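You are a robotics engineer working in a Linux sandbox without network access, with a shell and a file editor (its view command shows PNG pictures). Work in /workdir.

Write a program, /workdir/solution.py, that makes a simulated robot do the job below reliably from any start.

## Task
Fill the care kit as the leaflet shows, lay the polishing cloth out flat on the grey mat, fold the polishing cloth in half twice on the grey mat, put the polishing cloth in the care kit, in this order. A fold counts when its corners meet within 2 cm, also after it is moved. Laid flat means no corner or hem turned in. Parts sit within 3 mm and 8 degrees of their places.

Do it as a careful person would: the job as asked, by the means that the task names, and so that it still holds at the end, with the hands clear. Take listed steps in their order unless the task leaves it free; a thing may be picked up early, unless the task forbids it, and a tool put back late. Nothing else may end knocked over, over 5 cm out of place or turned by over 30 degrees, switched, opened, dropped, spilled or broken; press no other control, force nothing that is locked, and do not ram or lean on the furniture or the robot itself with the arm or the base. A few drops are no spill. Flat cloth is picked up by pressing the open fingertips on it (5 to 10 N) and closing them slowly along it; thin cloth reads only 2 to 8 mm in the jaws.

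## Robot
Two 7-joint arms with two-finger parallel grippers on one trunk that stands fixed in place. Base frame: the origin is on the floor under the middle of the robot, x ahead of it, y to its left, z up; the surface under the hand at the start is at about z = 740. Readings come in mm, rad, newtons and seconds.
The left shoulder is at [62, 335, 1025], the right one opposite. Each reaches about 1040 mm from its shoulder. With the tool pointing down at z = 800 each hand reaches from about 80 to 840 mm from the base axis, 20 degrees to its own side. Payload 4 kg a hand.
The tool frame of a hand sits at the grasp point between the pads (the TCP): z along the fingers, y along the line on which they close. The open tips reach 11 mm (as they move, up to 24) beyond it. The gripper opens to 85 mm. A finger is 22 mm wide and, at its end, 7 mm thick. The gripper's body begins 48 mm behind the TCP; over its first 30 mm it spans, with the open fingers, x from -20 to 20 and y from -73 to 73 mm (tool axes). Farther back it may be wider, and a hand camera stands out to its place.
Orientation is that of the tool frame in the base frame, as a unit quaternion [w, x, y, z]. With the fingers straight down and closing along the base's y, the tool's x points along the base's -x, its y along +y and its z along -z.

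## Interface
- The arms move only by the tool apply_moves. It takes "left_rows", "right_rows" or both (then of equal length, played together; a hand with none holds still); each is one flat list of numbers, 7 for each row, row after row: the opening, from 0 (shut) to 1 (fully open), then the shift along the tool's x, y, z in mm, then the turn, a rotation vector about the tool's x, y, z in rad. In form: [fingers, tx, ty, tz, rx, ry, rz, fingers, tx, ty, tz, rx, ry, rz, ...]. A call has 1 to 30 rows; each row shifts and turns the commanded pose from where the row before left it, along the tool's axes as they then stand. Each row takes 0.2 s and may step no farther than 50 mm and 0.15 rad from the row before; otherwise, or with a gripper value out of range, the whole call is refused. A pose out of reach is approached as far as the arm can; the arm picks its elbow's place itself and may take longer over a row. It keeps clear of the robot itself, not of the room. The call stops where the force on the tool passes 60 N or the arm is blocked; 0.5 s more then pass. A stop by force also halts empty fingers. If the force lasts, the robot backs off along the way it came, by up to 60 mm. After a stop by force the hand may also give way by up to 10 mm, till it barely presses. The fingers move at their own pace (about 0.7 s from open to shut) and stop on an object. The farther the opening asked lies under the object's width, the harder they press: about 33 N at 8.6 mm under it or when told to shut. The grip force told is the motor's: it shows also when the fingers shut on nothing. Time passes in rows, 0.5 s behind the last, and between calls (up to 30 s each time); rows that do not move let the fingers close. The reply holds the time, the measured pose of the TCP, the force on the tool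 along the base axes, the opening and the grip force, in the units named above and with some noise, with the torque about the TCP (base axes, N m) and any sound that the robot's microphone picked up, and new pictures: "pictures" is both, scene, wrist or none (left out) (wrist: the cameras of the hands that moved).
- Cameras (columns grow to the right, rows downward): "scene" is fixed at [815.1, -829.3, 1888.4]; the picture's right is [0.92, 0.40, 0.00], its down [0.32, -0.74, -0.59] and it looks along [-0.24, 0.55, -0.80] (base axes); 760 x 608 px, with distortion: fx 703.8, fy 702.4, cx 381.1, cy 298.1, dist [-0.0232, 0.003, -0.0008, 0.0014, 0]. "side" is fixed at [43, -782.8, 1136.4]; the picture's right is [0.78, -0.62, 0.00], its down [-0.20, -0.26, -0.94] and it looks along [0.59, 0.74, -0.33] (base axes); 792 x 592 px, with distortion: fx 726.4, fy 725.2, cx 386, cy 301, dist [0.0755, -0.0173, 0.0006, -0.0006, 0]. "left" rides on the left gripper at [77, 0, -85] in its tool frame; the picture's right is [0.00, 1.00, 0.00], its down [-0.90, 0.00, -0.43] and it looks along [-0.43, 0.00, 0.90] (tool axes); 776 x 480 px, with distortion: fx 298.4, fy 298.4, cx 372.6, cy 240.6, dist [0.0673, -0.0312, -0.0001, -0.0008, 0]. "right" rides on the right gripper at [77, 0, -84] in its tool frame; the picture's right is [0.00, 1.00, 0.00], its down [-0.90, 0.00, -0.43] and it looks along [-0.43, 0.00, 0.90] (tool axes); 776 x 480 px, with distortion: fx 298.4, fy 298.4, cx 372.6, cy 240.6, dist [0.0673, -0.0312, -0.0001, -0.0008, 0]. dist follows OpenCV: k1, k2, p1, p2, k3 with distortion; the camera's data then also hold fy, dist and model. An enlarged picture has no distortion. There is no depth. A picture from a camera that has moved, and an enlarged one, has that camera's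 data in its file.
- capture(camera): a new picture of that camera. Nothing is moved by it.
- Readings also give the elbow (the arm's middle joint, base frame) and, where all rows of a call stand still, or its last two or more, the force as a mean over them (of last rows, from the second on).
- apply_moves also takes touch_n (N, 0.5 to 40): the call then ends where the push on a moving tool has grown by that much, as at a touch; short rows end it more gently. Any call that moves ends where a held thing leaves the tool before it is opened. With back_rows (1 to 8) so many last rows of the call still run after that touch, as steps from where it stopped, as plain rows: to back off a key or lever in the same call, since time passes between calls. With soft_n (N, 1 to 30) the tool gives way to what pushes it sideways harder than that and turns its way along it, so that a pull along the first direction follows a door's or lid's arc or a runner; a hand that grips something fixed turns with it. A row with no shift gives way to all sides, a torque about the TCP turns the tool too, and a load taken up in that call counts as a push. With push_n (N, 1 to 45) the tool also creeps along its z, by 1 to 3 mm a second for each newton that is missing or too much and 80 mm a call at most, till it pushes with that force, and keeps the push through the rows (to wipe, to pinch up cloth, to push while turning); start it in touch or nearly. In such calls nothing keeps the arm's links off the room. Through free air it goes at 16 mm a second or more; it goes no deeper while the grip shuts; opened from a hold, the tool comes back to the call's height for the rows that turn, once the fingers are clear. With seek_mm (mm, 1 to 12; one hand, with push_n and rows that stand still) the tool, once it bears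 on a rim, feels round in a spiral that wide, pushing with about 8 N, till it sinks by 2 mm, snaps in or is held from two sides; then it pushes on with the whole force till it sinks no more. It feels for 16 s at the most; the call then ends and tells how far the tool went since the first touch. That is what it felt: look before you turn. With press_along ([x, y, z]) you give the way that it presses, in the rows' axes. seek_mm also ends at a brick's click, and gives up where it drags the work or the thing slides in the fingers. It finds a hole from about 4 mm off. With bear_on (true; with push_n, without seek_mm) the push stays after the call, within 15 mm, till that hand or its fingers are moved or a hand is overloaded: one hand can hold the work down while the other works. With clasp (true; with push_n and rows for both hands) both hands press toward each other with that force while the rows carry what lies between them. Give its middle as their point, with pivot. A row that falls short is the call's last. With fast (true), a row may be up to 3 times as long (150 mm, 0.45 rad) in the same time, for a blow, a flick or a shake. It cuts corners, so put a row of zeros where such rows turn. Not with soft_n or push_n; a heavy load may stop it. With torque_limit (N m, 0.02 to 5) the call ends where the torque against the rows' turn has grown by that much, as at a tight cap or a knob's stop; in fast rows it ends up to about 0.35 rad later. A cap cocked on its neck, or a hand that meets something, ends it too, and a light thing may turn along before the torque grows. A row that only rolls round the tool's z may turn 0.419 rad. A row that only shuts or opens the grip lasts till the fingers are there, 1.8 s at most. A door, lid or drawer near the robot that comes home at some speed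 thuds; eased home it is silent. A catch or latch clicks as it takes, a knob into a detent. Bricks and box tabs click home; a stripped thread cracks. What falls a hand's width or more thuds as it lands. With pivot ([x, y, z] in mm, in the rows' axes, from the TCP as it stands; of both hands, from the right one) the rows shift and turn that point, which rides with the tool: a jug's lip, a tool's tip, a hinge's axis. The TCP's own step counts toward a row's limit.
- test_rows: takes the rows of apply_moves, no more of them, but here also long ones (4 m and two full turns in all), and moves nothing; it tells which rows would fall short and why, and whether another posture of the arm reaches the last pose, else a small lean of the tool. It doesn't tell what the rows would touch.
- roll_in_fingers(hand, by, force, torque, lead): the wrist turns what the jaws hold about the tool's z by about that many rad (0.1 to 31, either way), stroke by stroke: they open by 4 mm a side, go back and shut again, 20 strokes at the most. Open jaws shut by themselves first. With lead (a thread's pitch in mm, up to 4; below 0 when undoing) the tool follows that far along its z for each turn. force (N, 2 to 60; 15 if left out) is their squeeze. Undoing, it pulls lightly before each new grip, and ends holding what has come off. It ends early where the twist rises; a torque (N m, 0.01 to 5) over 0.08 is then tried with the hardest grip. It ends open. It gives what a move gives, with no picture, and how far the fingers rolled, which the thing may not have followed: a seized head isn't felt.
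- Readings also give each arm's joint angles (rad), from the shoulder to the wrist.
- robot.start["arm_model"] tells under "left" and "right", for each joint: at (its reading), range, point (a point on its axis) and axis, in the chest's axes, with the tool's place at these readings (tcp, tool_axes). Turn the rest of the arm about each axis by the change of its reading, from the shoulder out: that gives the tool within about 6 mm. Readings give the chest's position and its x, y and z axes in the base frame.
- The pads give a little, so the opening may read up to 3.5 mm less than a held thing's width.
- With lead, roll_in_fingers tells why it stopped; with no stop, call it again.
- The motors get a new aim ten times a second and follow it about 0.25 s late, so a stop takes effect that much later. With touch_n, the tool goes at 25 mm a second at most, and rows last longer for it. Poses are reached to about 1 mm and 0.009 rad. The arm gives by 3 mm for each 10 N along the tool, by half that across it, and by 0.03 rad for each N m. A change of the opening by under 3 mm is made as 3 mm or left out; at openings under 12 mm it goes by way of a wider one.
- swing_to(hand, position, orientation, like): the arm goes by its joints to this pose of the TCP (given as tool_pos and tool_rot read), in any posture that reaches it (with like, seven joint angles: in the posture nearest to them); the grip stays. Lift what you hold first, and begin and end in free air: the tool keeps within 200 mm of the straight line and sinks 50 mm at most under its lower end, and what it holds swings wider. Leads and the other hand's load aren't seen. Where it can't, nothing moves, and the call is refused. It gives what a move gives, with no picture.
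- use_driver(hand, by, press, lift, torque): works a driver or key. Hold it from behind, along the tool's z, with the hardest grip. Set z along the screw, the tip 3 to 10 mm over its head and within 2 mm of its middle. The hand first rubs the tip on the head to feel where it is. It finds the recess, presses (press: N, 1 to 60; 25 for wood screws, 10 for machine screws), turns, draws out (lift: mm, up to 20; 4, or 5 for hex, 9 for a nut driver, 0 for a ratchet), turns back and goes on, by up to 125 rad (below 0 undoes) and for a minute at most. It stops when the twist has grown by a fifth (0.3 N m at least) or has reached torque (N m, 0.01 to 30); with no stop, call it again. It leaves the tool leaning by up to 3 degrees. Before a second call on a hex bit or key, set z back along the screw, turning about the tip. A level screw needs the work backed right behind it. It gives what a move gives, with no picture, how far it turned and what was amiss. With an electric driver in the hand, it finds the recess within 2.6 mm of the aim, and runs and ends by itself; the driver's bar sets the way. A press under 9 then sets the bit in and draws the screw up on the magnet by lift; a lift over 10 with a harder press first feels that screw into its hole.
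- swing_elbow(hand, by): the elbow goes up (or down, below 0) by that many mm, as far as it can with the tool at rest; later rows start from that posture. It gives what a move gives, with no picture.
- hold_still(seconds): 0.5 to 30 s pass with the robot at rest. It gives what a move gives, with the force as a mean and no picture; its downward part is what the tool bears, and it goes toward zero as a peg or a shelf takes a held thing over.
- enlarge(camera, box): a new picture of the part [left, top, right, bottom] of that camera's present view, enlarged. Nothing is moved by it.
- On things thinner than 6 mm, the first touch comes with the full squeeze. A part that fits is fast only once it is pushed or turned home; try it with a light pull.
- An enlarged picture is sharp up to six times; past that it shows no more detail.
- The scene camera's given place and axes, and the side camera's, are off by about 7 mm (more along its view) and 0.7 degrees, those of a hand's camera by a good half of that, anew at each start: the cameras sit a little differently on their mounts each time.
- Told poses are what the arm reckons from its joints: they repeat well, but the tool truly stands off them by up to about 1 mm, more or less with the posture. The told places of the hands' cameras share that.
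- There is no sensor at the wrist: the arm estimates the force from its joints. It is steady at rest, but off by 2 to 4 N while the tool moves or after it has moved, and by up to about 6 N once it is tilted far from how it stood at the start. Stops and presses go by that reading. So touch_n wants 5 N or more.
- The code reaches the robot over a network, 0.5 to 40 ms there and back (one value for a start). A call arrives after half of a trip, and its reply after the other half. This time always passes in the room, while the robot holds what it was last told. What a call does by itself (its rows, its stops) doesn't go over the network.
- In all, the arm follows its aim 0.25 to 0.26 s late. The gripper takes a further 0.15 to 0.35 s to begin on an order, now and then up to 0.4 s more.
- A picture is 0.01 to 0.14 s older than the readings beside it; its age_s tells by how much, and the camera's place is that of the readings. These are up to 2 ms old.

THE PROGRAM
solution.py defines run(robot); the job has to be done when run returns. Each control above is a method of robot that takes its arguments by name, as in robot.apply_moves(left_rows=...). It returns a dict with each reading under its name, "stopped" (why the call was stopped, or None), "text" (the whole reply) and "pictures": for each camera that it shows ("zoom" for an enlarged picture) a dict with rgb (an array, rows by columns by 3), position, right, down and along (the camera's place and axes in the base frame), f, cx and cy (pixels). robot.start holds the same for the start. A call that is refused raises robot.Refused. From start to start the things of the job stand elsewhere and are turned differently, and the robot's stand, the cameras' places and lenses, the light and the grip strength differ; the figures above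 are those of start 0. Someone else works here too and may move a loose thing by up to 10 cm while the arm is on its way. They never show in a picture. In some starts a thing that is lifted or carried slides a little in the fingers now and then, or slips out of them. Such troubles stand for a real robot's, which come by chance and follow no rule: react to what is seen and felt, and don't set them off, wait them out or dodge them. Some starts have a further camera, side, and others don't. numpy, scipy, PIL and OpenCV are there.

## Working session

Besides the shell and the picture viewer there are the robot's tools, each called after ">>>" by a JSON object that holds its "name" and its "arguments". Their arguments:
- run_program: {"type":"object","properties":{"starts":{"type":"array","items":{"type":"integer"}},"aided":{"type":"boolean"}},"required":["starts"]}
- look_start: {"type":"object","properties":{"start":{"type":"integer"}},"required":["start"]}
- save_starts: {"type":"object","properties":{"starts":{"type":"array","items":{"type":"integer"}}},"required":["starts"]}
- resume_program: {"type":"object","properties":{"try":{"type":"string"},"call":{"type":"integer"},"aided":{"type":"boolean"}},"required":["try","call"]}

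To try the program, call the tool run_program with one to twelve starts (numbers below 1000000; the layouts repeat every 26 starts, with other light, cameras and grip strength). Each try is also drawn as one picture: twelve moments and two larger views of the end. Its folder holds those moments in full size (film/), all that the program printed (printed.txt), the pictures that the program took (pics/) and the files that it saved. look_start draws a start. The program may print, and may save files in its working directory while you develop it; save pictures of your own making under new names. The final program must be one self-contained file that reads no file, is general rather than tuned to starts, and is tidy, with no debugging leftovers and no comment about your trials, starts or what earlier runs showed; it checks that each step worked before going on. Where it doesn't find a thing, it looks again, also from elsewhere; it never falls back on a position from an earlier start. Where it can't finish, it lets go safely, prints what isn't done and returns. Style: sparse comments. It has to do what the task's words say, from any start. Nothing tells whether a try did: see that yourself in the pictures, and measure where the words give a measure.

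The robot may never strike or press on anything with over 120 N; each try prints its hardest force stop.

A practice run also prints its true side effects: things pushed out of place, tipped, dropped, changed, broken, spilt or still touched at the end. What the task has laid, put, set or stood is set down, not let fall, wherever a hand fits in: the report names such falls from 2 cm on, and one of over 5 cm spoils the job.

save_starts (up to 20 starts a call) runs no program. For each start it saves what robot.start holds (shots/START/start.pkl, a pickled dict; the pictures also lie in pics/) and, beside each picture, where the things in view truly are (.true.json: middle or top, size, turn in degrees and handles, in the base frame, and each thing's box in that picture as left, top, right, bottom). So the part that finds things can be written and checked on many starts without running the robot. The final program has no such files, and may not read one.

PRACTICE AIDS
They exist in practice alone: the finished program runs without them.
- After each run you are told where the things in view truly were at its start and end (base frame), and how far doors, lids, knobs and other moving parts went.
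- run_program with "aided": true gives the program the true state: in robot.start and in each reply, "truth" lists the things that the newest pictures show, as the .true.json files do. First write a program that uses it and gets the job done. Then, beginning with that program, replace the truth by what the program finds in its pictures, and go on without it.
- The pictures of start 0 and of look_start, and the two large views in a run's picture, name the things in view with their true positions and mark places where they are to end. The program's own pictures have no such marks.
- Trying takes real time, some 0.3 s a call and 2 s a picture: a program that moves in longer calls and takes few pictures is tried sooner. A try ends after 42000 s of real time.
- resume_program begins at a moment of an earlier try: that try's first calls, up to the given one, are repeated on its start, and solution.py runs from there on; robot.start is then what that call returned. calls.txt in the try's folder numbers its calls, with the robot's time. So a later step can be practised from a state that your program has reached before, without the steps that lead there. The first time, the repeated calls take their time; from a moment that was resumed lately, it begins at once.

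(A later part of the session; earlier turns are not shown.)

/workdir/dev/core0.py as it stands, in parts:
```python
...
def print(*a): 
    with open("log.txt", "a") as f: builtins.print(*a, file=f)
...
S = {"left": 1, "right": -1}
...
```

View /workdir/view/m.png

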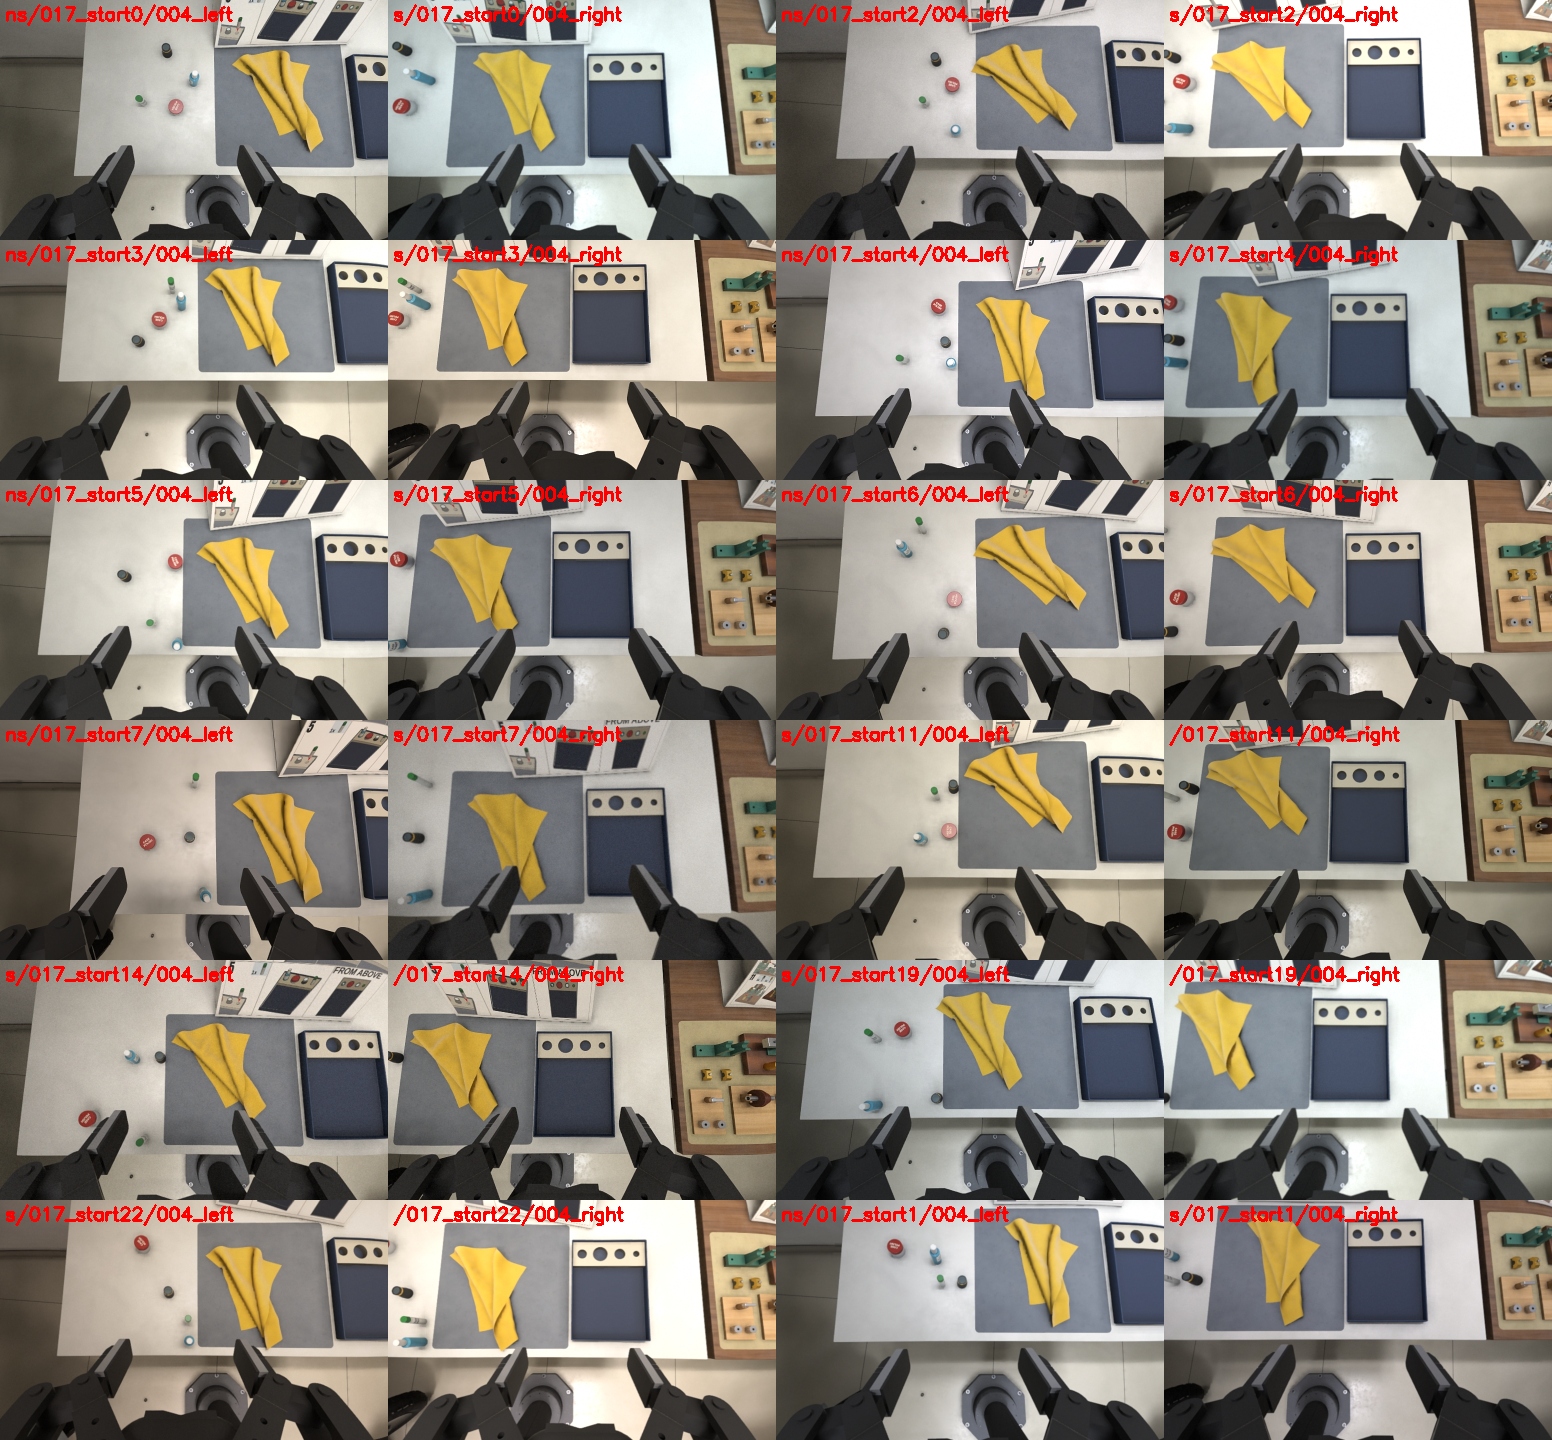

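```bash
mkdir -p /workdir/src; cd /workdir; cat > src/a_base.py <<'EOF'
"""Fill the care kit, spread the polishing cloth, fold it twice and lay it in the kit."""
import math
import re
from collections import namedtuple

import cv2
import numpy as np
from scipy import ndimage
from scipy.optimize import least_squares
from scipy.spatial.transform import Rotation

HANDS = ("left", "right")
SIDE = {"left": 1, "right": -1}
TABLE = 740.0
UP = np.array([0.0, 0.0, 1.0])


class Trouble(Exception):
    """A step that could not be done."""


def vec(*values):
    return np.array(values, float)


def norm(v):
    return float(np.linalg.norm(v))


def unit(v):
    return v / max(norm(v), 1e-9)


def level(p, z=0.0):
    return vec(p[0], p[1], z)


def heading(degrees):
    return vec(math.cos(math.radians(degrees)), math.sin(math.radians(degrees)), 0)


def bearing(v):
    return math.degrees(math.atan2(v[1], v[0]))


def wrap(angle, period=360):
    return (angle + period / 2) % period - period / 2


def turn(axis, degrees):
    return Rotation.from_rotvec(unit(axis) * math.radians(degrees)).as_matrix()


def aim(azimuth=0.0, lean=0.0):
    """Tool axes with the camera on the azimuth side and the fingers leaning that way."""
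    return Rotation.from_euler("ZY", [azimuth, -lean], degrees=True).as_matrix() @ np.diag([1.0, -1.0, -1.0])


def tip_length(width):
    return math.sqrt(57.15 ** 2 - (width / 2 - 6) ** 2) - 32.83


def circle(count):
    angles = np.arange(count) * 2 * math.pi / count
    return np.stack([np.cos(angles), np.sin(angles), np.zeros(count)], 1)


EOF
cat > src/b_view.py <<'EOF'
# ---------------------------------------------------------------- pictures

class View:
    """A picture with its camera; `mount` is the camera's (shared, refined) mounting error."""

    def __init__(self, picture, mount, tool=None):
        self.rgb = np.asarray(picture["rgb"], np.float32)
        self.focal = vec(picture["f"], picture.get("fy", picture["f"]))
        self.centre = vec(picture["cx"], picture["cy"])
        self.dist = vec(*picture.get("dist", [0] * 5))
        self.told_place = vec(*picture["position"])
        self.told_axes = np.array([picture[k] for k in ("right", "down", "along")], float).T
        self.mount = mount
        self.clear = np.ones(self.rgb.shape[:2], np.float32)
        if tool is not None:
            self.hide_hand(*tool)

    def pose(self, mount=None):
        mount = self.mount if mount is None else mount
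        return (self.told_place + self.told_axes @ mount[:3],
                self.told_axes @ Rotation.from_rotvec(mount[3:] / 300).as_matrix())

    def distort(self, x, y):
        k1, k2, p1, p2, k3 = self.dist
        r2 = np.minimum(x * x + y * y, 2.6)
        gain = 1 + r2 * (k1 + r2 * (k2 + r2 * k3))
        return (x * gain + 2 * p1 * x * y + p2 * (r2 + 2 * x * x),
                y * gain + p1 * (r2 + 2 * y * y) + 2 * p2 * x * y)

    def project(self, points):
        place, axes = self.pose()
        q = (points - place) @ axes
        depth = np.maximum(q[..., 2], 1.0)
        x, y = np.clip(q[..., 0] / depth, -20, 20), np.clip(q[..., 1] / depth, -20, 20)
        return np.stack(self.distort(x, y), -1) * self.focal + self.centre

    def rays(self, pixels):
        seen = (pixels - self.centre) / self.focal
        ideal = seen.copy()
        for _ in range(12):
            ideal += seen - np.stack(self.distort(ideal[..., 0], ideal[..., 1]), -1)
        return np.concatenate([ideal, np.ones_like(ideal[..., :1])], -1)

    def hit(self, rays, z, mount=None):
        place, axes = self.pose(mount)
        way = rays @ axes.T
        return place + way * ((z - place[2]) / np.minimum(way[..., 2], -1e-3))[..., None]

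    def pixel_size(self, points):
        place, axes = self.pose()
        return (points - place) @ axes[:, 2] / self.focal[0]

    def sample(self, image, points):
        """Values of an image of this view at a 2-D array of points in the room."""
        uv = self.project(points).astype(np.float32)
        return cv2.remap(image, uv[..., 0], uv[..., 1], cv2.INTER_LINEAR, borderValue=0)

    def hide(self, corners):
        outline = cv2.convexHull(np.clip(self.project(corners), -3000, 3000).astype(np.int32))
        cv2.fillConvexPoly(self.clear, outline, 0.0)

    def hide_hand(self, place, axes, width):
        tip, half = tip_length(width), width / 2
        boxes = [(38, -48, 48, -75, -52)]
        for s in (1, -1):
            boxes += [(13, s * (half - 1.5), s * (half + 10), tip - 42, tip + 1.5),
                      (16, s * (half - 1.5), s * (half + 25), tip - 62, tip - 36),
                      (21, s * max(half - 16, 0), s * (half + 33), -75, tip - 50)]
        for x, y0, y1, z0, z1 in boxes:
            self.hide(place + np.array([[a, b, c] for a in (-x, x) for b in (y0, y1) for c in (z0, z1)]) @ axes.T)


class Chart:
    """A level grid of points; rows run along `yaw`, columns to the left of it."""

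    def __init__(self, centre, half, cell, yaw=0.0):
        self.cell, self.ahead, self.left = cell, heading(yaw), heading(yaw + 90)
        self.origin = centre - self.ahead * half[0] - self.left * half[1]
        self.points = self.place(*np.mgrid[:int(2 * half[0] / cell) + 1, :int(2 * half[1] / cell) + 1])

    def place(self, row, col):
        return self.origin + self.cell * (np.multiply.outer(row, self.ahead) + np.multiply.outer(col, self.left))


def peak(image):
    return np.unravel_index(np.argmax(image), image.shape)


EOF
cat > src/c_site.py <<'EOF'
# ---------------------------------------------------------------- mat, kit, calibration

MAT_HALF = 200.0
INSERT_TOP, INSERT_HALF = TABLE + 22, (39.0, 108.0)
KIT_FLOOR, KIT_RIM = TABLE + 5, TABLE + 26
SOCKETS = np.array([[0, 80, 15.5], [0, 26, 23.5], [0, -31, 17.5], [0, -80, 10.5]])   # x, y, radius


class Frame(namedtuple("Frame", "x y yaw")):
    """A level frame on the table."""

    def at(self, x=0.0, y=0.0, z=TABLE):
        return vec(self.x, self.y, z) + heading(self.yaw) * x + heading(self.yaw + 90) * y

    def local(self, points):
        d = points - vec(self.x, self.y, 0)
        return np.stack([d @ heading(self.yaw), d @ heading(self.yaw + 90)], -1)


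def find_mat(views):
    """The grey square: the place where all sides step up to the brighter table."""
    best, n = (0, None), 100
    for yaw in range(-20, 21, 2):
        chart = Chart(vec(640, 0, TABLE), (480, 560), MAT_HALF * 2 / n, yaw)
        score = 0
        for view in views:
            tone = np.log(view.sample(view.rgb.max(2), chart.points) + 10)
            clear = cv2.erode(view.sample(view.clear, chart.points), np.ones((5, 5))) > 0.99
            for axis in (0, 1):
                step = np.clip(np.roll(tone, -2, axis) - np.roll(tone, 2, axis), -0.3, 0.3) * clear
                step = ndimage.uniform_filter1d(step, n - 6, 1 - axis)
                score += np.maximum(np.roll(step, -n // 2, axis), 0) ** 0.7 + np.maximum(-np.roll(step, n // 2, axis), 0) ** 0.7
        score = score[n // 2:-n // 2, n // 2:-n // 2] / len(views)
        if score.max() > best[0]:
            row, col = peak(score)
            best = score.max(), Frame(*chart.place(row + n // 2, col + n // 2)[:2], yaw)
    return best[1] if best[0] > 0.6 else None


def find_kit(view, near, half, yaws=range(-30, 31, 5)):
    """The light insert with its four dark sockets in the dark tray."""
    cell = 2.0
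    x, y = np.mgrid[-90:INSERT_HALF[0] + 5:cell, -INSERT_HALF[1] - 4:INSERT_HALF[1] + 5:cell]
    model = (abs(x) < INSERT_HALF[0]) & (abs(y) < INSERT_HALF[1])
    for sx, sy, radius in SOCKETS:
        model &= np.hypot(x - sx, y - sy) > radius
    model = cv2.GaussianBlur(model.astype(np.float32), (0, 0), 1)
    best = 0, None
    for yaw in yaws:
        chart = Chart(level(near, INSERT_TOP), (half[0] + 90, half[1] + 115), cell, yaw)
        score = cv2.matchTemplate(view.sample(view.rgb[..., 0], chart.points), model, cv2.TM_CCOEFF_NORMED)
        if score.max() > best[0]:
            row, col = peak(score)
            best = score.max(), Frame(*chart.place(row - x[0, 0] / cell, col - y[0, 0] / cell)[:2], yaw)
    return best[1] if best[0] > 0.55 else None


def mat_outline():
    """Edge points with their normals, which point to the brighter side."""
    along = np.arange(-175, 176, 10.0)[:, None]
    normals = np.repeat(circle(4), len(along), 0)
    return normals * MAT_HALF + np.tile(along, (4, 1)) * np.cross(UP, normals) + UP * TABLE, normals


def kit_outline(empty=range(4)):
    along = np.arange(-95, 96, 6.0)[:, None] * vec(0, 1, 0)
    points, normals = [along + vec(-INSERT_HALF[0], 0, 0)], [np.tile(vec(1, 0, 0), (len(along), 1))]
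    for x, y, radius in SOCKETS[list(empty)]:
        normals.append(circle(int(radius * 1.6)))
        points.append(vec(x, y, 0) + normals[-1] * radius)
    return np.vstack(points) + UP * INSERT_TOP, np.vstack(normals)


def trace_edges(view, frame, outline, span):
    """Looks for the dark-to-bright step along each normal; gives the rays to those found."""
    axes = turn(UP, frame.yaw)
    points, normals = outline[0] @ axes.T + frame.at(z=0), outline[1] @ axes.T
    size = view.pixel_size(points)
    pitch = np.maximum(size / 2, span / 24)
    steps = np.arange(-30, 31)
    line = points[:, None] + normals[:, None] * (pitch[:, None] * steps)[..., None]
    tone = view.sample(view.rgb[..., 0], line)
    slope = ndimage.gaussian_filter1d(tone, 1.6, axis=1, order=1)
    reach = np.ceil(span / pitch)[:, None]
    k = np.argmax(np.where(abs(steps) <= reach, slope, -1e3), 1)
    rows = np.arange(len(k))
    a, b, c = (slope[rows, k + i] for i in (-1, 0, 1))
    dark, bright = tone[rows, k - 4], tone[rows, k + 4]
    clear = np.where(abs(steps) <= reach + 4, view.sample(view.clear, line), 1).min(1) > 0.99
    good = clear & (size > 0) & (b > a) & (b >= c) & (bright > 1.2 * dark + 5)
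    offset = (steps[k] + (a - c) / np.minimum(2 * (a - 2 * b + c), -1e-6)) * pitch
    found = points + normals * offset[:, None]
    return view.rays(view.project(found[good])), outline[0][good], outline[1][good], size[good]


def edge_errors(view, frame, edges, mount=None):
    rays, points, normals, size = edges
    seen = frame.local(view.hit(rays, points[:, 2], mount))
    return ((seen - points[:, :2]) * normals[:, :2]).sum(1) / size


def calibrate(views, mounts, mat, kit):
    """Fits the mat, the kit and both hand cameras' mounting errors to the edges in all views."""
    outlines = mat_outline(), kit_outline()
    x = vec(*mounts["left"], *mounts["right"], *mat, *kit, 0, 0)
    for spans in ((18, 10), (8, 5), (4, 2.5), (3, 2)):
        frames = Frame(*x[12:15]), Frame(*x[15:18])
        traces = [(HANDS.index(hand), view, i, trace_edges(view, frames[i], outlines[i], spans[i]))
                  for hand, view in views for i in (0, 1)]

        def errors(x):
            found = [edge_errors(view, Frame(*x[12 + 3 * i:15 + 3 * i]), edges, x[6 * h:6 * h + 6]) - x[18 + i]
                     for h, view, i, edges in traces]
            return np.concatenate(found + [x[:12] / 6, x[18:]])

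        fit = least_squares(errors, x, loss="cauchy", f_scale=spans[1] / 6, max_nfev=25)
        x = fit.x
        mounts["left"][:], mounts["right"][:] = x[:6], x[6:12]
    return Frame(*x[12:15]), Frame(*x[15:18]), float(np.median(abs(fit.fun)))


EOF
cat > dev/off.py <<'EOF'
import pickle,glob,sys,time
exec(''.join(open(f).read() for f in sorted(glob.glob('/workdir/src/[a-e]_*.py'))))
def toolpose(r,h):
    q=r[h+'_tool_rot']; return vec(*r[h+'_tool_pos']),Rotation.from_quat([*q[1:],q[0]]).as_matrix(),r[h+'_grip_width']
def load(s,run='017'):
    R,T=pickle.load(open(f'/workdir/runs/{run}_start{s}/views.pkl','rb'))
    mounts={h:np.zeros(6) for h in HANDS}
    return [{h:View(r['pictures'][h],mounts[h],toolpose(r,h)) for h in HANDS} for r in R],mounts,T
STARTS=[0,1,2,3,4,5,6,7,11,14,19,22]
def save(name,img): cv2.imwrite('/workdir/view/'+name,np.clip(img,0,255).astype(np.uint8)[...,::-1])
np.set_printoptions(precision=2,suppress=True,linewidth=170)
EOF
cat > dev/t1.py <<'EOF'
exec(open('/workdir/dev/off.py').read())
for s in STARTS:
    V,m,T=load(s); M=vec(*T['grey mat_top']['top']); t=time.time()
    mat=find_mat(list(V[0].values())); kit=find_kit(V[0]['right'],vec(700,-300,0),(250,250)); t1=time.time()
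    print(s,vec(*mat)-M*vec(1,1,0),vec(*kit)-M*vec(1,1,0),'%.1f'%(t1-t))
V,m,T=load(0); M=vec(*T['grey mat_top']['top']); v=V[3]['right']
ch=Chart(M+vec(93,-322,22),(70,130),0.25); im=v.sample(v.rgb,ch.points)[::-1,::-1]
save('a.png',np.vstack([im[:,:1040],cv2.resize(v.rgb*(0.6+0.4*v.clear[...,None])+60*(1-v.clear[...,None])*vec(1,0,0),(1040,643))]))
EOF
python3 dev/t1.py
```

```text
0 [-23.   4.   0.] [  91. -321.    0.] 1.6
1 [1. 6. 0.] [  95. -323.    0.] 1.3
2 [-1.  6.  0.] [  91. -319.    0.] 1.3
3 [-39. -26.   0.] [  85. -325.    0.] 1.3
4 [-3.  4.  0.] [  91. -323.    0.] 1.3
5 [-3. 12.  0.] [  95. -317.    0.] 1.2
6 [1. 6. 0.] [  93. -315.    0.] 1.3
7 [7. 4. 0.] [  97. -319.    0.] 1.3
11 [-1.  4.  0.] [  83. -323.    0.] 1.3
14 [-5. 10.  0.] [  89. -319.    0.] 1.3
19 [-1.  2.  0.] [  89. -321.    0.] 1.3
22 [3. 2. 0.] [  85. -325.    0.] 1.2
```

View /workdir/view/a.png

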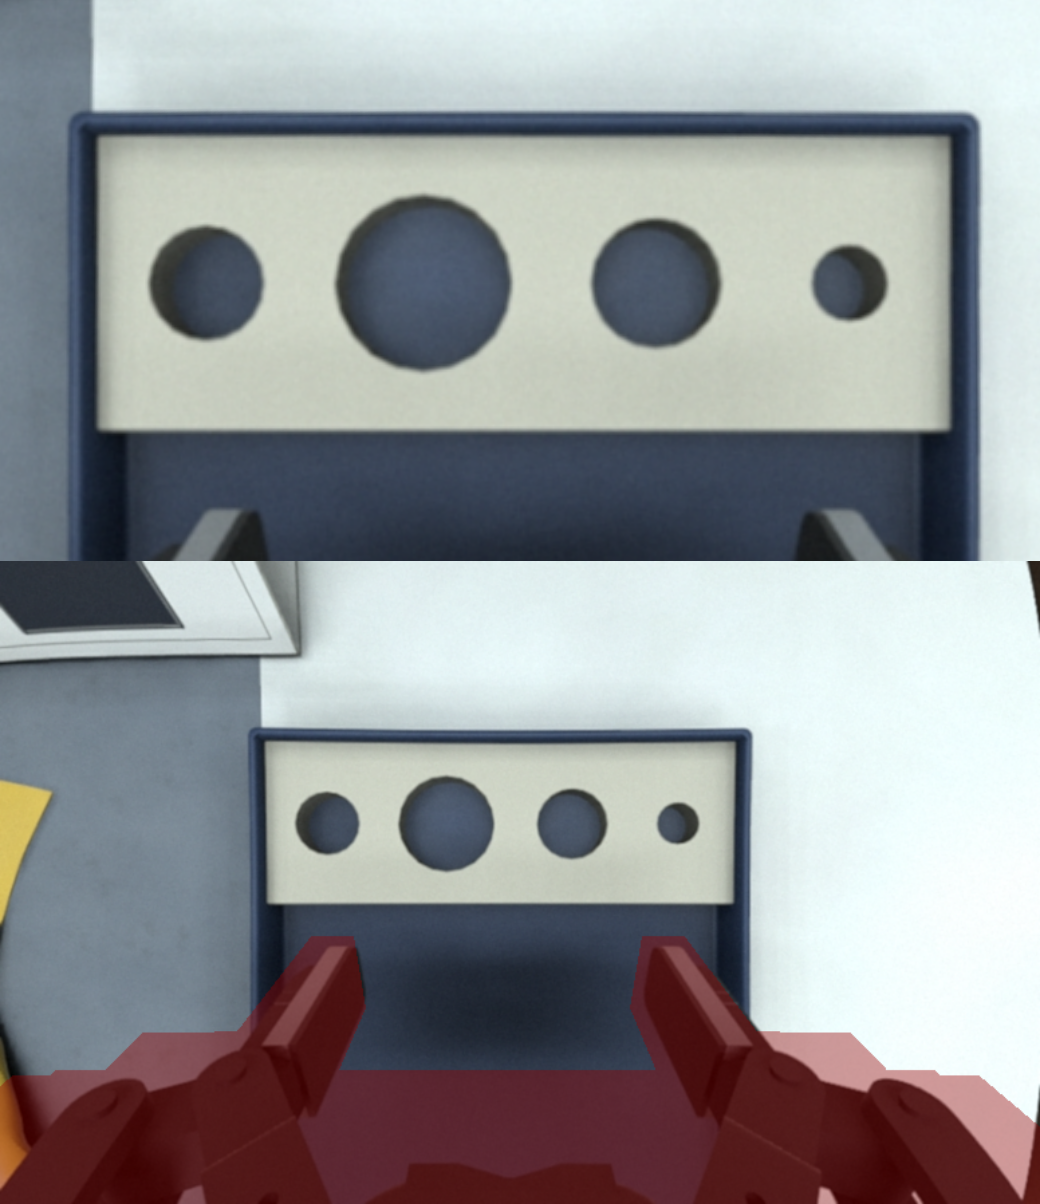

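```bash
cd /workdir; python3 - <<'EOF'
import re
p='src/b_view.py'; s=open(p).read()
s=s.replace("boxes = [(38, -48, 48, -75, -52)]","boxes = [(22, -45, 45, -75, -50)]").replace("(16, s * (half - 1.5), s * (half + 25), tip - 62, tip - 36)","(16, s * (half - 1.5), s * (half + 20), tip - 62, tip - 36)").replace("(21, s * max(half - 16, 0), s * (half + 33), -75, tip - 50)","(18, s * max(half - 18, 0), s * (half + 30), -75, tip - 54)")
open(p,'w').write(s)
p='src/c_site.py'; s=open(p).read()
old=s[s.index("            for axis in (0, 1):\n                step"):s.index("        score = score[n")]
new='''            for axis in (0, 1):
                step = (np.roll(tone, -2, axis) - np.roll(tone, 2, axis)) * clear
                down, up = (ndimage.uniform_filter1d(1.0 * ((s > 0.18) & (s < 0.8)), n - 6, 1 - axis) for s in (-step, step))
                score += np.roll(down, n // 2, axis) + np.roll(up, -n // 2, axis) * (0.4, 1)[axis]
        score = ndimage.gaussian_filter(score, 1)
'''
s=s.replace(old,new)
s=s.replace("SOCKETS = np.array([[0, 80, 15.5], [0, 26, 23.5], [0, -31, 17.5], [0, -80, 10.5]])","SOCKETS = np.array([[0, 80, 14.5], [0, 25.5, 22.5], [0, -33, 16.5], [0, -82, 9.5]])").replace("(39.0, 108.0)","(37.5, 108.0)")
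s=s.replace("if best[0] > 0.6 else None\n\n\ndef find_kit","if best[0] > 0.9 else None\n\n\ndef find_kit")
open(p,'w').write(s)
EOF
cat > dev/t2.py <<'EOF'
exec(open('/workdir/dev/off.py').read())
G=[]
for s in STARTS:
    V,m,T=load(s); M=vec(*T['grey mat_top']['top']); t=time.time()
    mat=find_mat(list(V[0].values())); kit=find_kit(V[0]['right'],vec(700,-300,0),(250,250))
    d0=vec(*mat)-M*vec(1,1,0)
    views=[(h,v[h]) for v in V for h in HANDS]
    mat,kit,e=calibrate(views,m,mat,kit)
    print(s,d0,vec(*mat)-M*vec(1,1,0),vec(*kit)-M*vec(1,1,0),'%.2f'%e,m['right'],'%.1f'%(time.time()-t))
    tr=[(v['right'],trace_edges(v['right'],kit,kit_outline(),2.5)) for v in V[1:]]
    def err(x):
        out=[]
        for v,(rays,pts,nr,size) in tr:
            q=kit.local(v.hit(rays,np.full(len(rays),x[0])))
            line=pts[:,0]<-30; k=np.argmin(abs(pts[:,1:2]-SOCKETS[:,1]),1); S=x[2:].reshape(4,3)[k]
            out.append(np.where(line,q[:,0]-x[1],np.hypot(*(q-S[:,:2]).T)-S[:,2]))
        return np.concatenate(out)
    G.append(least_squares(err,vec(762,-37,*SOCKETS.ravel()),loss='cauchy',f_scale=.3).x)
print(np.mean(G,0),'\n',np.std(G,0))
EOF
python3 dev/t2.py
```

```text
0 [1. 0. 0.] [-1.58 -1.58 -0.18] [  89.14 -320.98    0.09] 0.26 [-2.69  3.64 -2.38  0.27  0.96 -0.23] 2.6
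1 [1. 2. 0.] [-0.33 -2.72 -0.03] [  90.44 -321.86    0.21] 0.27 [-0.52  3.46  2.35  0.01  0.76 -0.62] 2.2
2 [-1. -2.  0.] [-0.47 -0.92 -0.05] [  90.42 -321.65    0.04] 0.24 [ -1.43   2.16 -12.76  -2.25   1.21   1.05] 1.9
3 [  5. -22.   0.] [ 8.98 -9.14 -0.16] [  90.14 -322.79   -0.29] 0.31 [ -1.89   4.64 -10.61   1.64  -2.01   0.64] 2.4
4 [-3.  0.  0.] [ 0.06 -0.04 -0.08] [  90.91 -321.65   -0.06] 0.27 [-0.19  0.71  1.16  0.48 -1.06  0.75] 1.9
5 [1. 8. 0.] [ 0.07 -1.11 -0.21] [  89.96 -320.55   -0.05] 0.22 [ 1.19  1.67  7.12 -0.6   1.32  2.03] 1.8
6 [1. 2. 0.] [ 0.81  0.55 -0.12] [  90.99 -321.8    -0.02] 0.24 [ 0.47  4.82 -8.82  0.34  1.44  1.67] 2.0
7 [3. 4. 0.] [0.84 0.4  0.04] [  91.76 -321.76   -0.03] 0.22 [-1.49  1.26  1.28 -1.97  2.85  2.22] 2.0
11 [-1.  4.  0.] [ 0.62 -0.87 -0.32] [  90.01 -322.14   -0.37] 0.28 [-0.86  1.16 -4.16  3.36 -0.2   0.01] 1.8
14 [-1.74  4.74 -2.  ] [ 2.67 -1.54 -0.41] [  91.53 -321.96   -0.22] 0.29 [ 4.83 -0.28 -7.31 -0.13 -0.74  1.73] 2.0
19 [-1. -2.  0.] [ 0.04 -1.82 -0.02] [  90.57 -321.7     0.12] 0.22 [-0.42  0.02 -2.79  0.07  1.67 -1.36] 2.0
22 [ 3. -2.  0.] [ 1.46  0.4  -0.06] [  91.91 -322.62   -0.05] 0.26 [-2.61 -1.62 -9.95 -0.51 -0.52 -1.22] 1.9
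[760.51 -37.42   0.38  81.23  14.53   0.4   25.66  22.41   0.39 -33.86  16.52   0.41 -83.54   9.62] 
 [0.77 0.2  0.21 0.17 0.07 0.21 0.11 0.08 0.24 0.19 0.08 0.25 0.4  0.07]
```

```bash
cd /workdir; sed -i 's/^SOCKETS = .*/SOCKETS = np.array([[0, 81.5, 14.5], [0, 25.7, 22.5], [0, -34.0, 16.5], [0, -83.8, 9.5]])   # x, y, radius/; s/TABLE + 22, (37.5, 108.0)/TABLE + 20, (38.0, 108.0)/' src/c_site.py; cat > dev/t2.py <<'EOF'
exec(open('/workdir/dev/off.py').read())
D=[]
for s in STARTS:
    V,m,T=load(s); M=vec(*T['grey mat_top']['top'])
    mat=Frame(M[0],M[1],0); kit=find_kit(V[0]['right'],vec(700,-300,0),(250,250))
    views=[(h,v[h]) for v in V for h in HANDS]
    mat,kit,e=calibrate(views,m,mat,kit)
    print(s,vec(*mat)-M*vec(1,1,0),vec(*kit)-M*vec(1,1,0),'%.2f'%e,m['right'],m['left'])
    D.append((M,m,[(h,v,trace_edges(v,mat,mat_outline(),3),trace_edges(v,kit,kit_outline(),2)) for h,v in views]))
    if s in (2,14):
        for h,v,a,b in D[-1][2]:
            e=edge_errors(v,mat,a)*a[3]; k=np.round(np.arctan2(a[2][:,1],a[2][:,0])/(np.pi/2)).astype(int)%4
            print('   ',h,[('%.1f/%d'%(np.median(e[k==i]),(k==i).sum()) if (k==i).any() else '-') for i in range(4)], len(b[0]), '%.2f'%np.median(abs(edge_errors(v,kit,b))) if len(b[0]) else '')
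EOF
python3 dev/t2.py
```

```text
0 [-1.36 -0.49 -0.05] [  90.09 -321.     -0.02] 0.14 [-2.37  2.99 -2.8  -0.08  0.63  0.14] [-0.06  2.59 -4.17  0.16  1.22  0.62]
1 [-0.67 -1.53  0.02] [  91.61 -322.06    0.14] 0.20 [ 0.01  1.89  2.08 -0.96  0.17 -0.25] [-2.35 -1.06  2.14 -0.86  3.02  1.26]
2 [-0.34 -0.74  0.04] [  91.63 -321.66    0.14] 0.18 [ -1.28   0.71 -12.39  -2.81   1.04   0.61] [-2.56  0.33 -6.86  1.19  0.13 -1.39]
    left ['0.4/30', '-0.1/32', '-0.5/28', '0.1/36'] 109 0.11
    right ['-0.3/30', '-0.2/30', '-0.5/28', '-0.8/36'] 132 0.19
    left ['-2.5/1', '-0.2/32', '-0.2/31', '-'] 0 
    right ['-', '-', '-0.0/16', '-1.2/3'] 126 0.25
    left ['0.0/30', '0.1/33', '-0.1/20', '0.0/2'] 0 
    right ['-0.3/17', '-', '-', '3.3/7'] 132 0.17
    left ['-0.6/28', '-0.2/32', '0.2/22', '-0.1/35'] 85 0.58
    right ['0.1/12', '-', '-', '0.6/13'] 132 0.29
3 [-0.38 -0.07  0.01] [  91.55 -322.28   -0.04] 0.16 [ -1.96   2.95 -12.75  -0.02  -1.99  -0.68] [ 1.66  2.32 -1.2   0.24  2.07  0.93]
4 [ 0.08  0.41 -0.04] [  91.88 -321.53   -0.01] 0.13 [-0.27 -0.27  0.84 -0.22 -0.95  0.57] [  1.18  -2.04 -10.69   0.35   0.95  -1.57]
5 [ 0.14 -0.24 -0.15] [  91.06 -320.77   -0.12] 0.16 [ 1.26  0.73  6.66 -1.13  1.36  2.51] [ 2.5   0.41 -1.36  0.08  0.65 -1.24]
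6 [ 0.66  0.41 -0.13] [  91.94 -321.74   -0.07] 0.17 [ 0.29  3.91 -9.55 -0.36  1.65  1.83] [-1.88 -3.54  3.17 -0.64  1.48  1.69]
7 [ 0.8  -0.01 -0.  ] [  92.61 -321.66   -0.03] 0.16 [-1.52  0.39  1.38 -2.48  2.84  2.46] [ 1.57  2.03  7.2  -1.02 -0.63 -1.12]
11 [ 0.64  0.13 -0.24] [  90.87 -321.8    -0.25] 0.18 [-0.94  0.11 -4.5   2.4  -0.09 -0.82] [1.14 1.4  3.88 0.02 1.16 0.8 ]
14 [ 2.65 -0.83 -0.27] [  92.34 -322.28   -0.24] 0.16 [ 5.19 -1.16 -7.35 -0.63 -0.83  1.83] [ 4.11 -5.44 -1.92 -2.08  1.6   0.93]
    left ['0.2/14', '0.1/34', '-0.2/19', '0.0/36'] 132 0.08
    right ['-0.5/14', '0.3/33', '0.5/14', '-0.9/4'] 132 0.13
    left ['-2.0/8', '0.3/32', '0.1/31', '-'] 0 
    right ['-', '-', '-0.1/16', '-0.9/3'] 124 0.12
    left ['-0.1/15', '-0.3/33', '0.7/20', '3.6/2'] 0 
    right ['-', '-', '-', '-0.9/3'] 130 0.15
    left ['0.1/14', '-0.1/34', '-0.1/21', '0.4/35'] 79 0.13
    right ['-', '-', '-', '-0.2/13'] 132 0.30
19 [ 0.02 -1.51  0.02] [  91.74 -321.79    0.1 ] 0.12 [-0.66 -1.16 -3.79 -0.8   1.95 -0.98] [ 1.38  0.4  -1.99 -0.57 -1.51  1.2 ]
22 [ 1.56  0.14 -0.07] [  92.55 -322.73   -0.09] 0.17 [-2.56 -2.12 -9.55 -0.8  -0.58 -1.07] [ 2.39  7.44 -6.82  0.28  2.16 -0.66]
```

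```bash
cd /workdir; cat > src/f_arms.py <<'EOF'
# ---------------------------------------------------------------- motion

SHOULDER = {"left": vec(62, 335, 1025), "right": vec(62, -335, 1025)}
WRIST, WRIST_RANGE = 309.5, (285, 706)

Pose = namedtuple("Pose", "place axes width", defaults=(None, None, None))


class Blocked(Trouble):
    """A move was stopped by force or fell short."""


class Slipped(Trouble):
    """What was held is no longer in the fingers."""


def touching(point, axes, width=0.0):
    """The pose that puts the lowest edge of the fingertips at the point."""
    rise = 11 * abs(axes[2, 0]) + (width / 2 + 5) * abs(axes[2, 1])
    shift = level(axes[:, 0]) * 6 * np.clip(axes[2, 0] * 4, -1, 1)
    return Pose(point - axes[:, 2] * tip_length(width) + UP * rise + shift, axes, width)


def stretch(hand, pose):
    return norm(pose.place - WRIST * pose.axes[:, 2] - SHOULDER[hand])


def in_reach(hand, pose):
    return WRIST_RANGE[0] < stretch(hand, pose) < WRIST_RANGE[1]


def least_lean(hand, point, azimuth, least):
    return next((lean for lean in range(least, 60, 2) if stretch(hand, touching(point, aim(azimuth, lean))) < WRIST_RANGE[1]), 60)


class Arms:
    """Moves the hands through legs: dicts of hand -> Pose, with optional "step" (mm a row) and "rows"."""

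    def __init__(self, robot):
        self.robot, self.reply = robot, robot.start
        self.mounts = {hand: np.zeros(6) for hand in HANDS}
        self.goal = {hand: self.pose(hand) for hand in HANDS}

    def read(self, hand, name):
        return self.reply[f"{hand}_{name}"]

    def pose(self, hand):
        w, x, y, z = self.read(hand, "tool_rot")
        return Pose(vec(*self.read(hand, "tool_pos")), Rotation.from_quat([x, y, z, w]).as_matrix(),
                    min(self.read(hand, "grip_width"), 85.0))

    def moved(self, hand, shift, width=None):
        return Pose(self.goal[hand].place + shift, None, width)

    def split(self, legs, step):
        now = {hand: self.goal[hand] for hand in HANDS if any(hand in leg for leg in legs)}
        path = []
        for leg in legs:
            end = {hand: Pose(*(a if b is None else b for a, b in zip(now[hand], leg.get(hand, Pose())))) for hand in now}
            spin = {hand: Rotation.from_matrix(now[hand].axes.T @ end[hand].axes).as_rotvec() for hand in now}
            count = math.ceil(max([leg.get("rows", 1)] + [norm(v) / 0.14 for v in spin.values()]
                                  + [norm(end[hand].place - now[hand].place) / leg.get("step", step) for hand in now]))
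            for s in np.arange(1, count + 1) / count:
                path.append({hand: Pose(a.place + (end[hand].place - a.place) * s,
                                        a.axes @ Rotation.from_rotvec(spin[hand] * s).as_matrix(),
                                        a.width + (end[hand].width - a.width) * s) for hand, a in now.items()})
            now = end
        return path

    def rows(self, path):
        rows = {}
        for hand in path[0]:
            last, flat = self.goal[hand], []
            for pose in (entry[hand] for entry in path):
                flat += [np.clip(pose.width / 85, 0, 1), *(last.axes.T @ (pose.place - last.place)),
                         *Rotation.from_matrix(last.axes.T @ pose.axes).as_rotvec()]
                last = pose
            rows[hand + "_rows"] = [float(v) for v in flat]
        return rows

    def resync(self, hands):
        for hand in hands:
            self.goal[hand] = self.pose(hand)._replace(width=self.goal[hand].width)

    def go(self, *legs, step=45.0, holding=(), **options):
        """Plays the legs; True if they ran to the end, False if a touch ended them."""
        path, setbacks = self.split(legs, step), 0
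        while path:
            batch = path[:30]
            self.reply = self.robot.apply_moves(**self.rows(batch), **options)
            self.goal.update(batch[-1])
            stopped = self.reply["stopped"] or ""
            short = re.search(r"out of reach.*?row (\d+)", self.reply["text"])
            if stopped or short or "push_n" in options:
                self.resync(batch[0])
            row = re.search(r"row (\d+)", stopped) or short
            if stopped and row:
                for hand, pose in batch[min(int(row[1]), len(batch)) - 1].items():
                    self.goal[hand] = self.goal[hand]._replace(width=pose.width)
            for hand in holding:
                if not self.holds(hand):
                    raise Slipped(f"the {hand} hand lost its hold")
            if stopped and "left the tool" not in stopped:
                if "touch_n" in options or "push_n" in options:
                    return False
                raise Blocked(stopped)
            if not row:
                path = path[30:]
                continue
            setbacks += 1
            if setbacks > 6:
                raise Blocked("a pose is out of reach")
            path = path[int(row[1]) - bool(stopped):]
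            if path:
                path = self.split([path[0]], step) + path[1:]
        return True

    def holds(self, hand):
        return self.read(hand, "grip_width") > 0.5 and self.read(hand, "finger_force") > 2

    def look(self, *legs, **options):
        """Moves, lets the arms settle and gives the views of the hands that moved."""
        hands = [hand for hand in HANDS if any(hand in leg for leg in legs)]
        path = self.split(legs + ({hands[0]: Pose()},), options.pop("step", 45.0))
        if len(path) > 30:
            self.go(*path[:-1], **options)
            path = path[-1:]
        self.go(*path, pictures="wrist", **options)
        pictures = self.reply["pictures"]
        return {hand: View(pictures.get(hand) or self.robot.capture(camera=hand)["pictures"][hand],
                           self.mounts[hand], self.pose(hand)) for hand in hands}

    def facing(self, hand, azimuth):
        """Legs that roll the upright hand to the azimuth by the way that unwinds the wrist."""
        now = bearing(self.goal[hand].axes[:, 0])
        wound = math.degrees(self.read(hand, "joint angles")[6])
        change = min((wrap(azimuth - now) + k for k in (0, 360, -360)), key=lambda c: abs(wound - c))
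        return [{hand: Pose(None, aim(now + change * s))} for s in (0.5, 1)]


EOF
python3 - <<'EOF'
import pickle,numpy as np
for s in (1,0,14):
    R,T=pickle.load(open(f'/workdir/runs/017_start{s}/views.pkl','rb'))
    for r in R: print(s,[np.degrees(r[h+'_joint angles']).round().astype(int).tolist() for h in ('left','right')])
EOF
```

```text
1 [[-45, -4, -61, 111, 9, 41, -23], [19, -3, -1, 112, 16, 42, -30]]
1 [[-39, 44, -64, 87, 25, 54, 37], [-25, 50, -25, 69, -6, 55, 73]]
1 [[37, 40, 8, 67, 21, 74, -97], [36, 53, 45, 70, -14, 57, -61]]
1 [[21, 34, -10, 78, 24, 48, -41], [3, 47, 6, 81, -10, 28, 8]]
0 [[18, -3, -3, 112, 16, 42, -31], [15, -3, -6, 112, 16, 42, -30]]
0 [[-5, 17, -9, 107, -26, 44, 74], [-33, 39, -18, 89, -17, 50, 90]]
0 [[71, 40, 49, 80, -4, 71, -88], [48, 47, 61, 96, -25, 45, -45]]
0 [[58, 28, 30, 92, 1, 43, -34], [-2, 37, 6, 102, -23, 17, 27]]
14 [[39, -4, 17, 113, 19, 42, -33], [45, -4, 22, 113, 19, 42, -33]]
14 [[8, 15, 38, 113, -40, 61, 111], [-4, 29, 1, 107, -38, 40, 94]]
14 [[82, 33, 74, 107, -9, 55, -69], [71, 58, 79, 95, -39, 60, -50]]
14 [[64, 14, 49, 114, -6, 33, -14], [32, 36, 27, 111, -42, 15, 25]]
```

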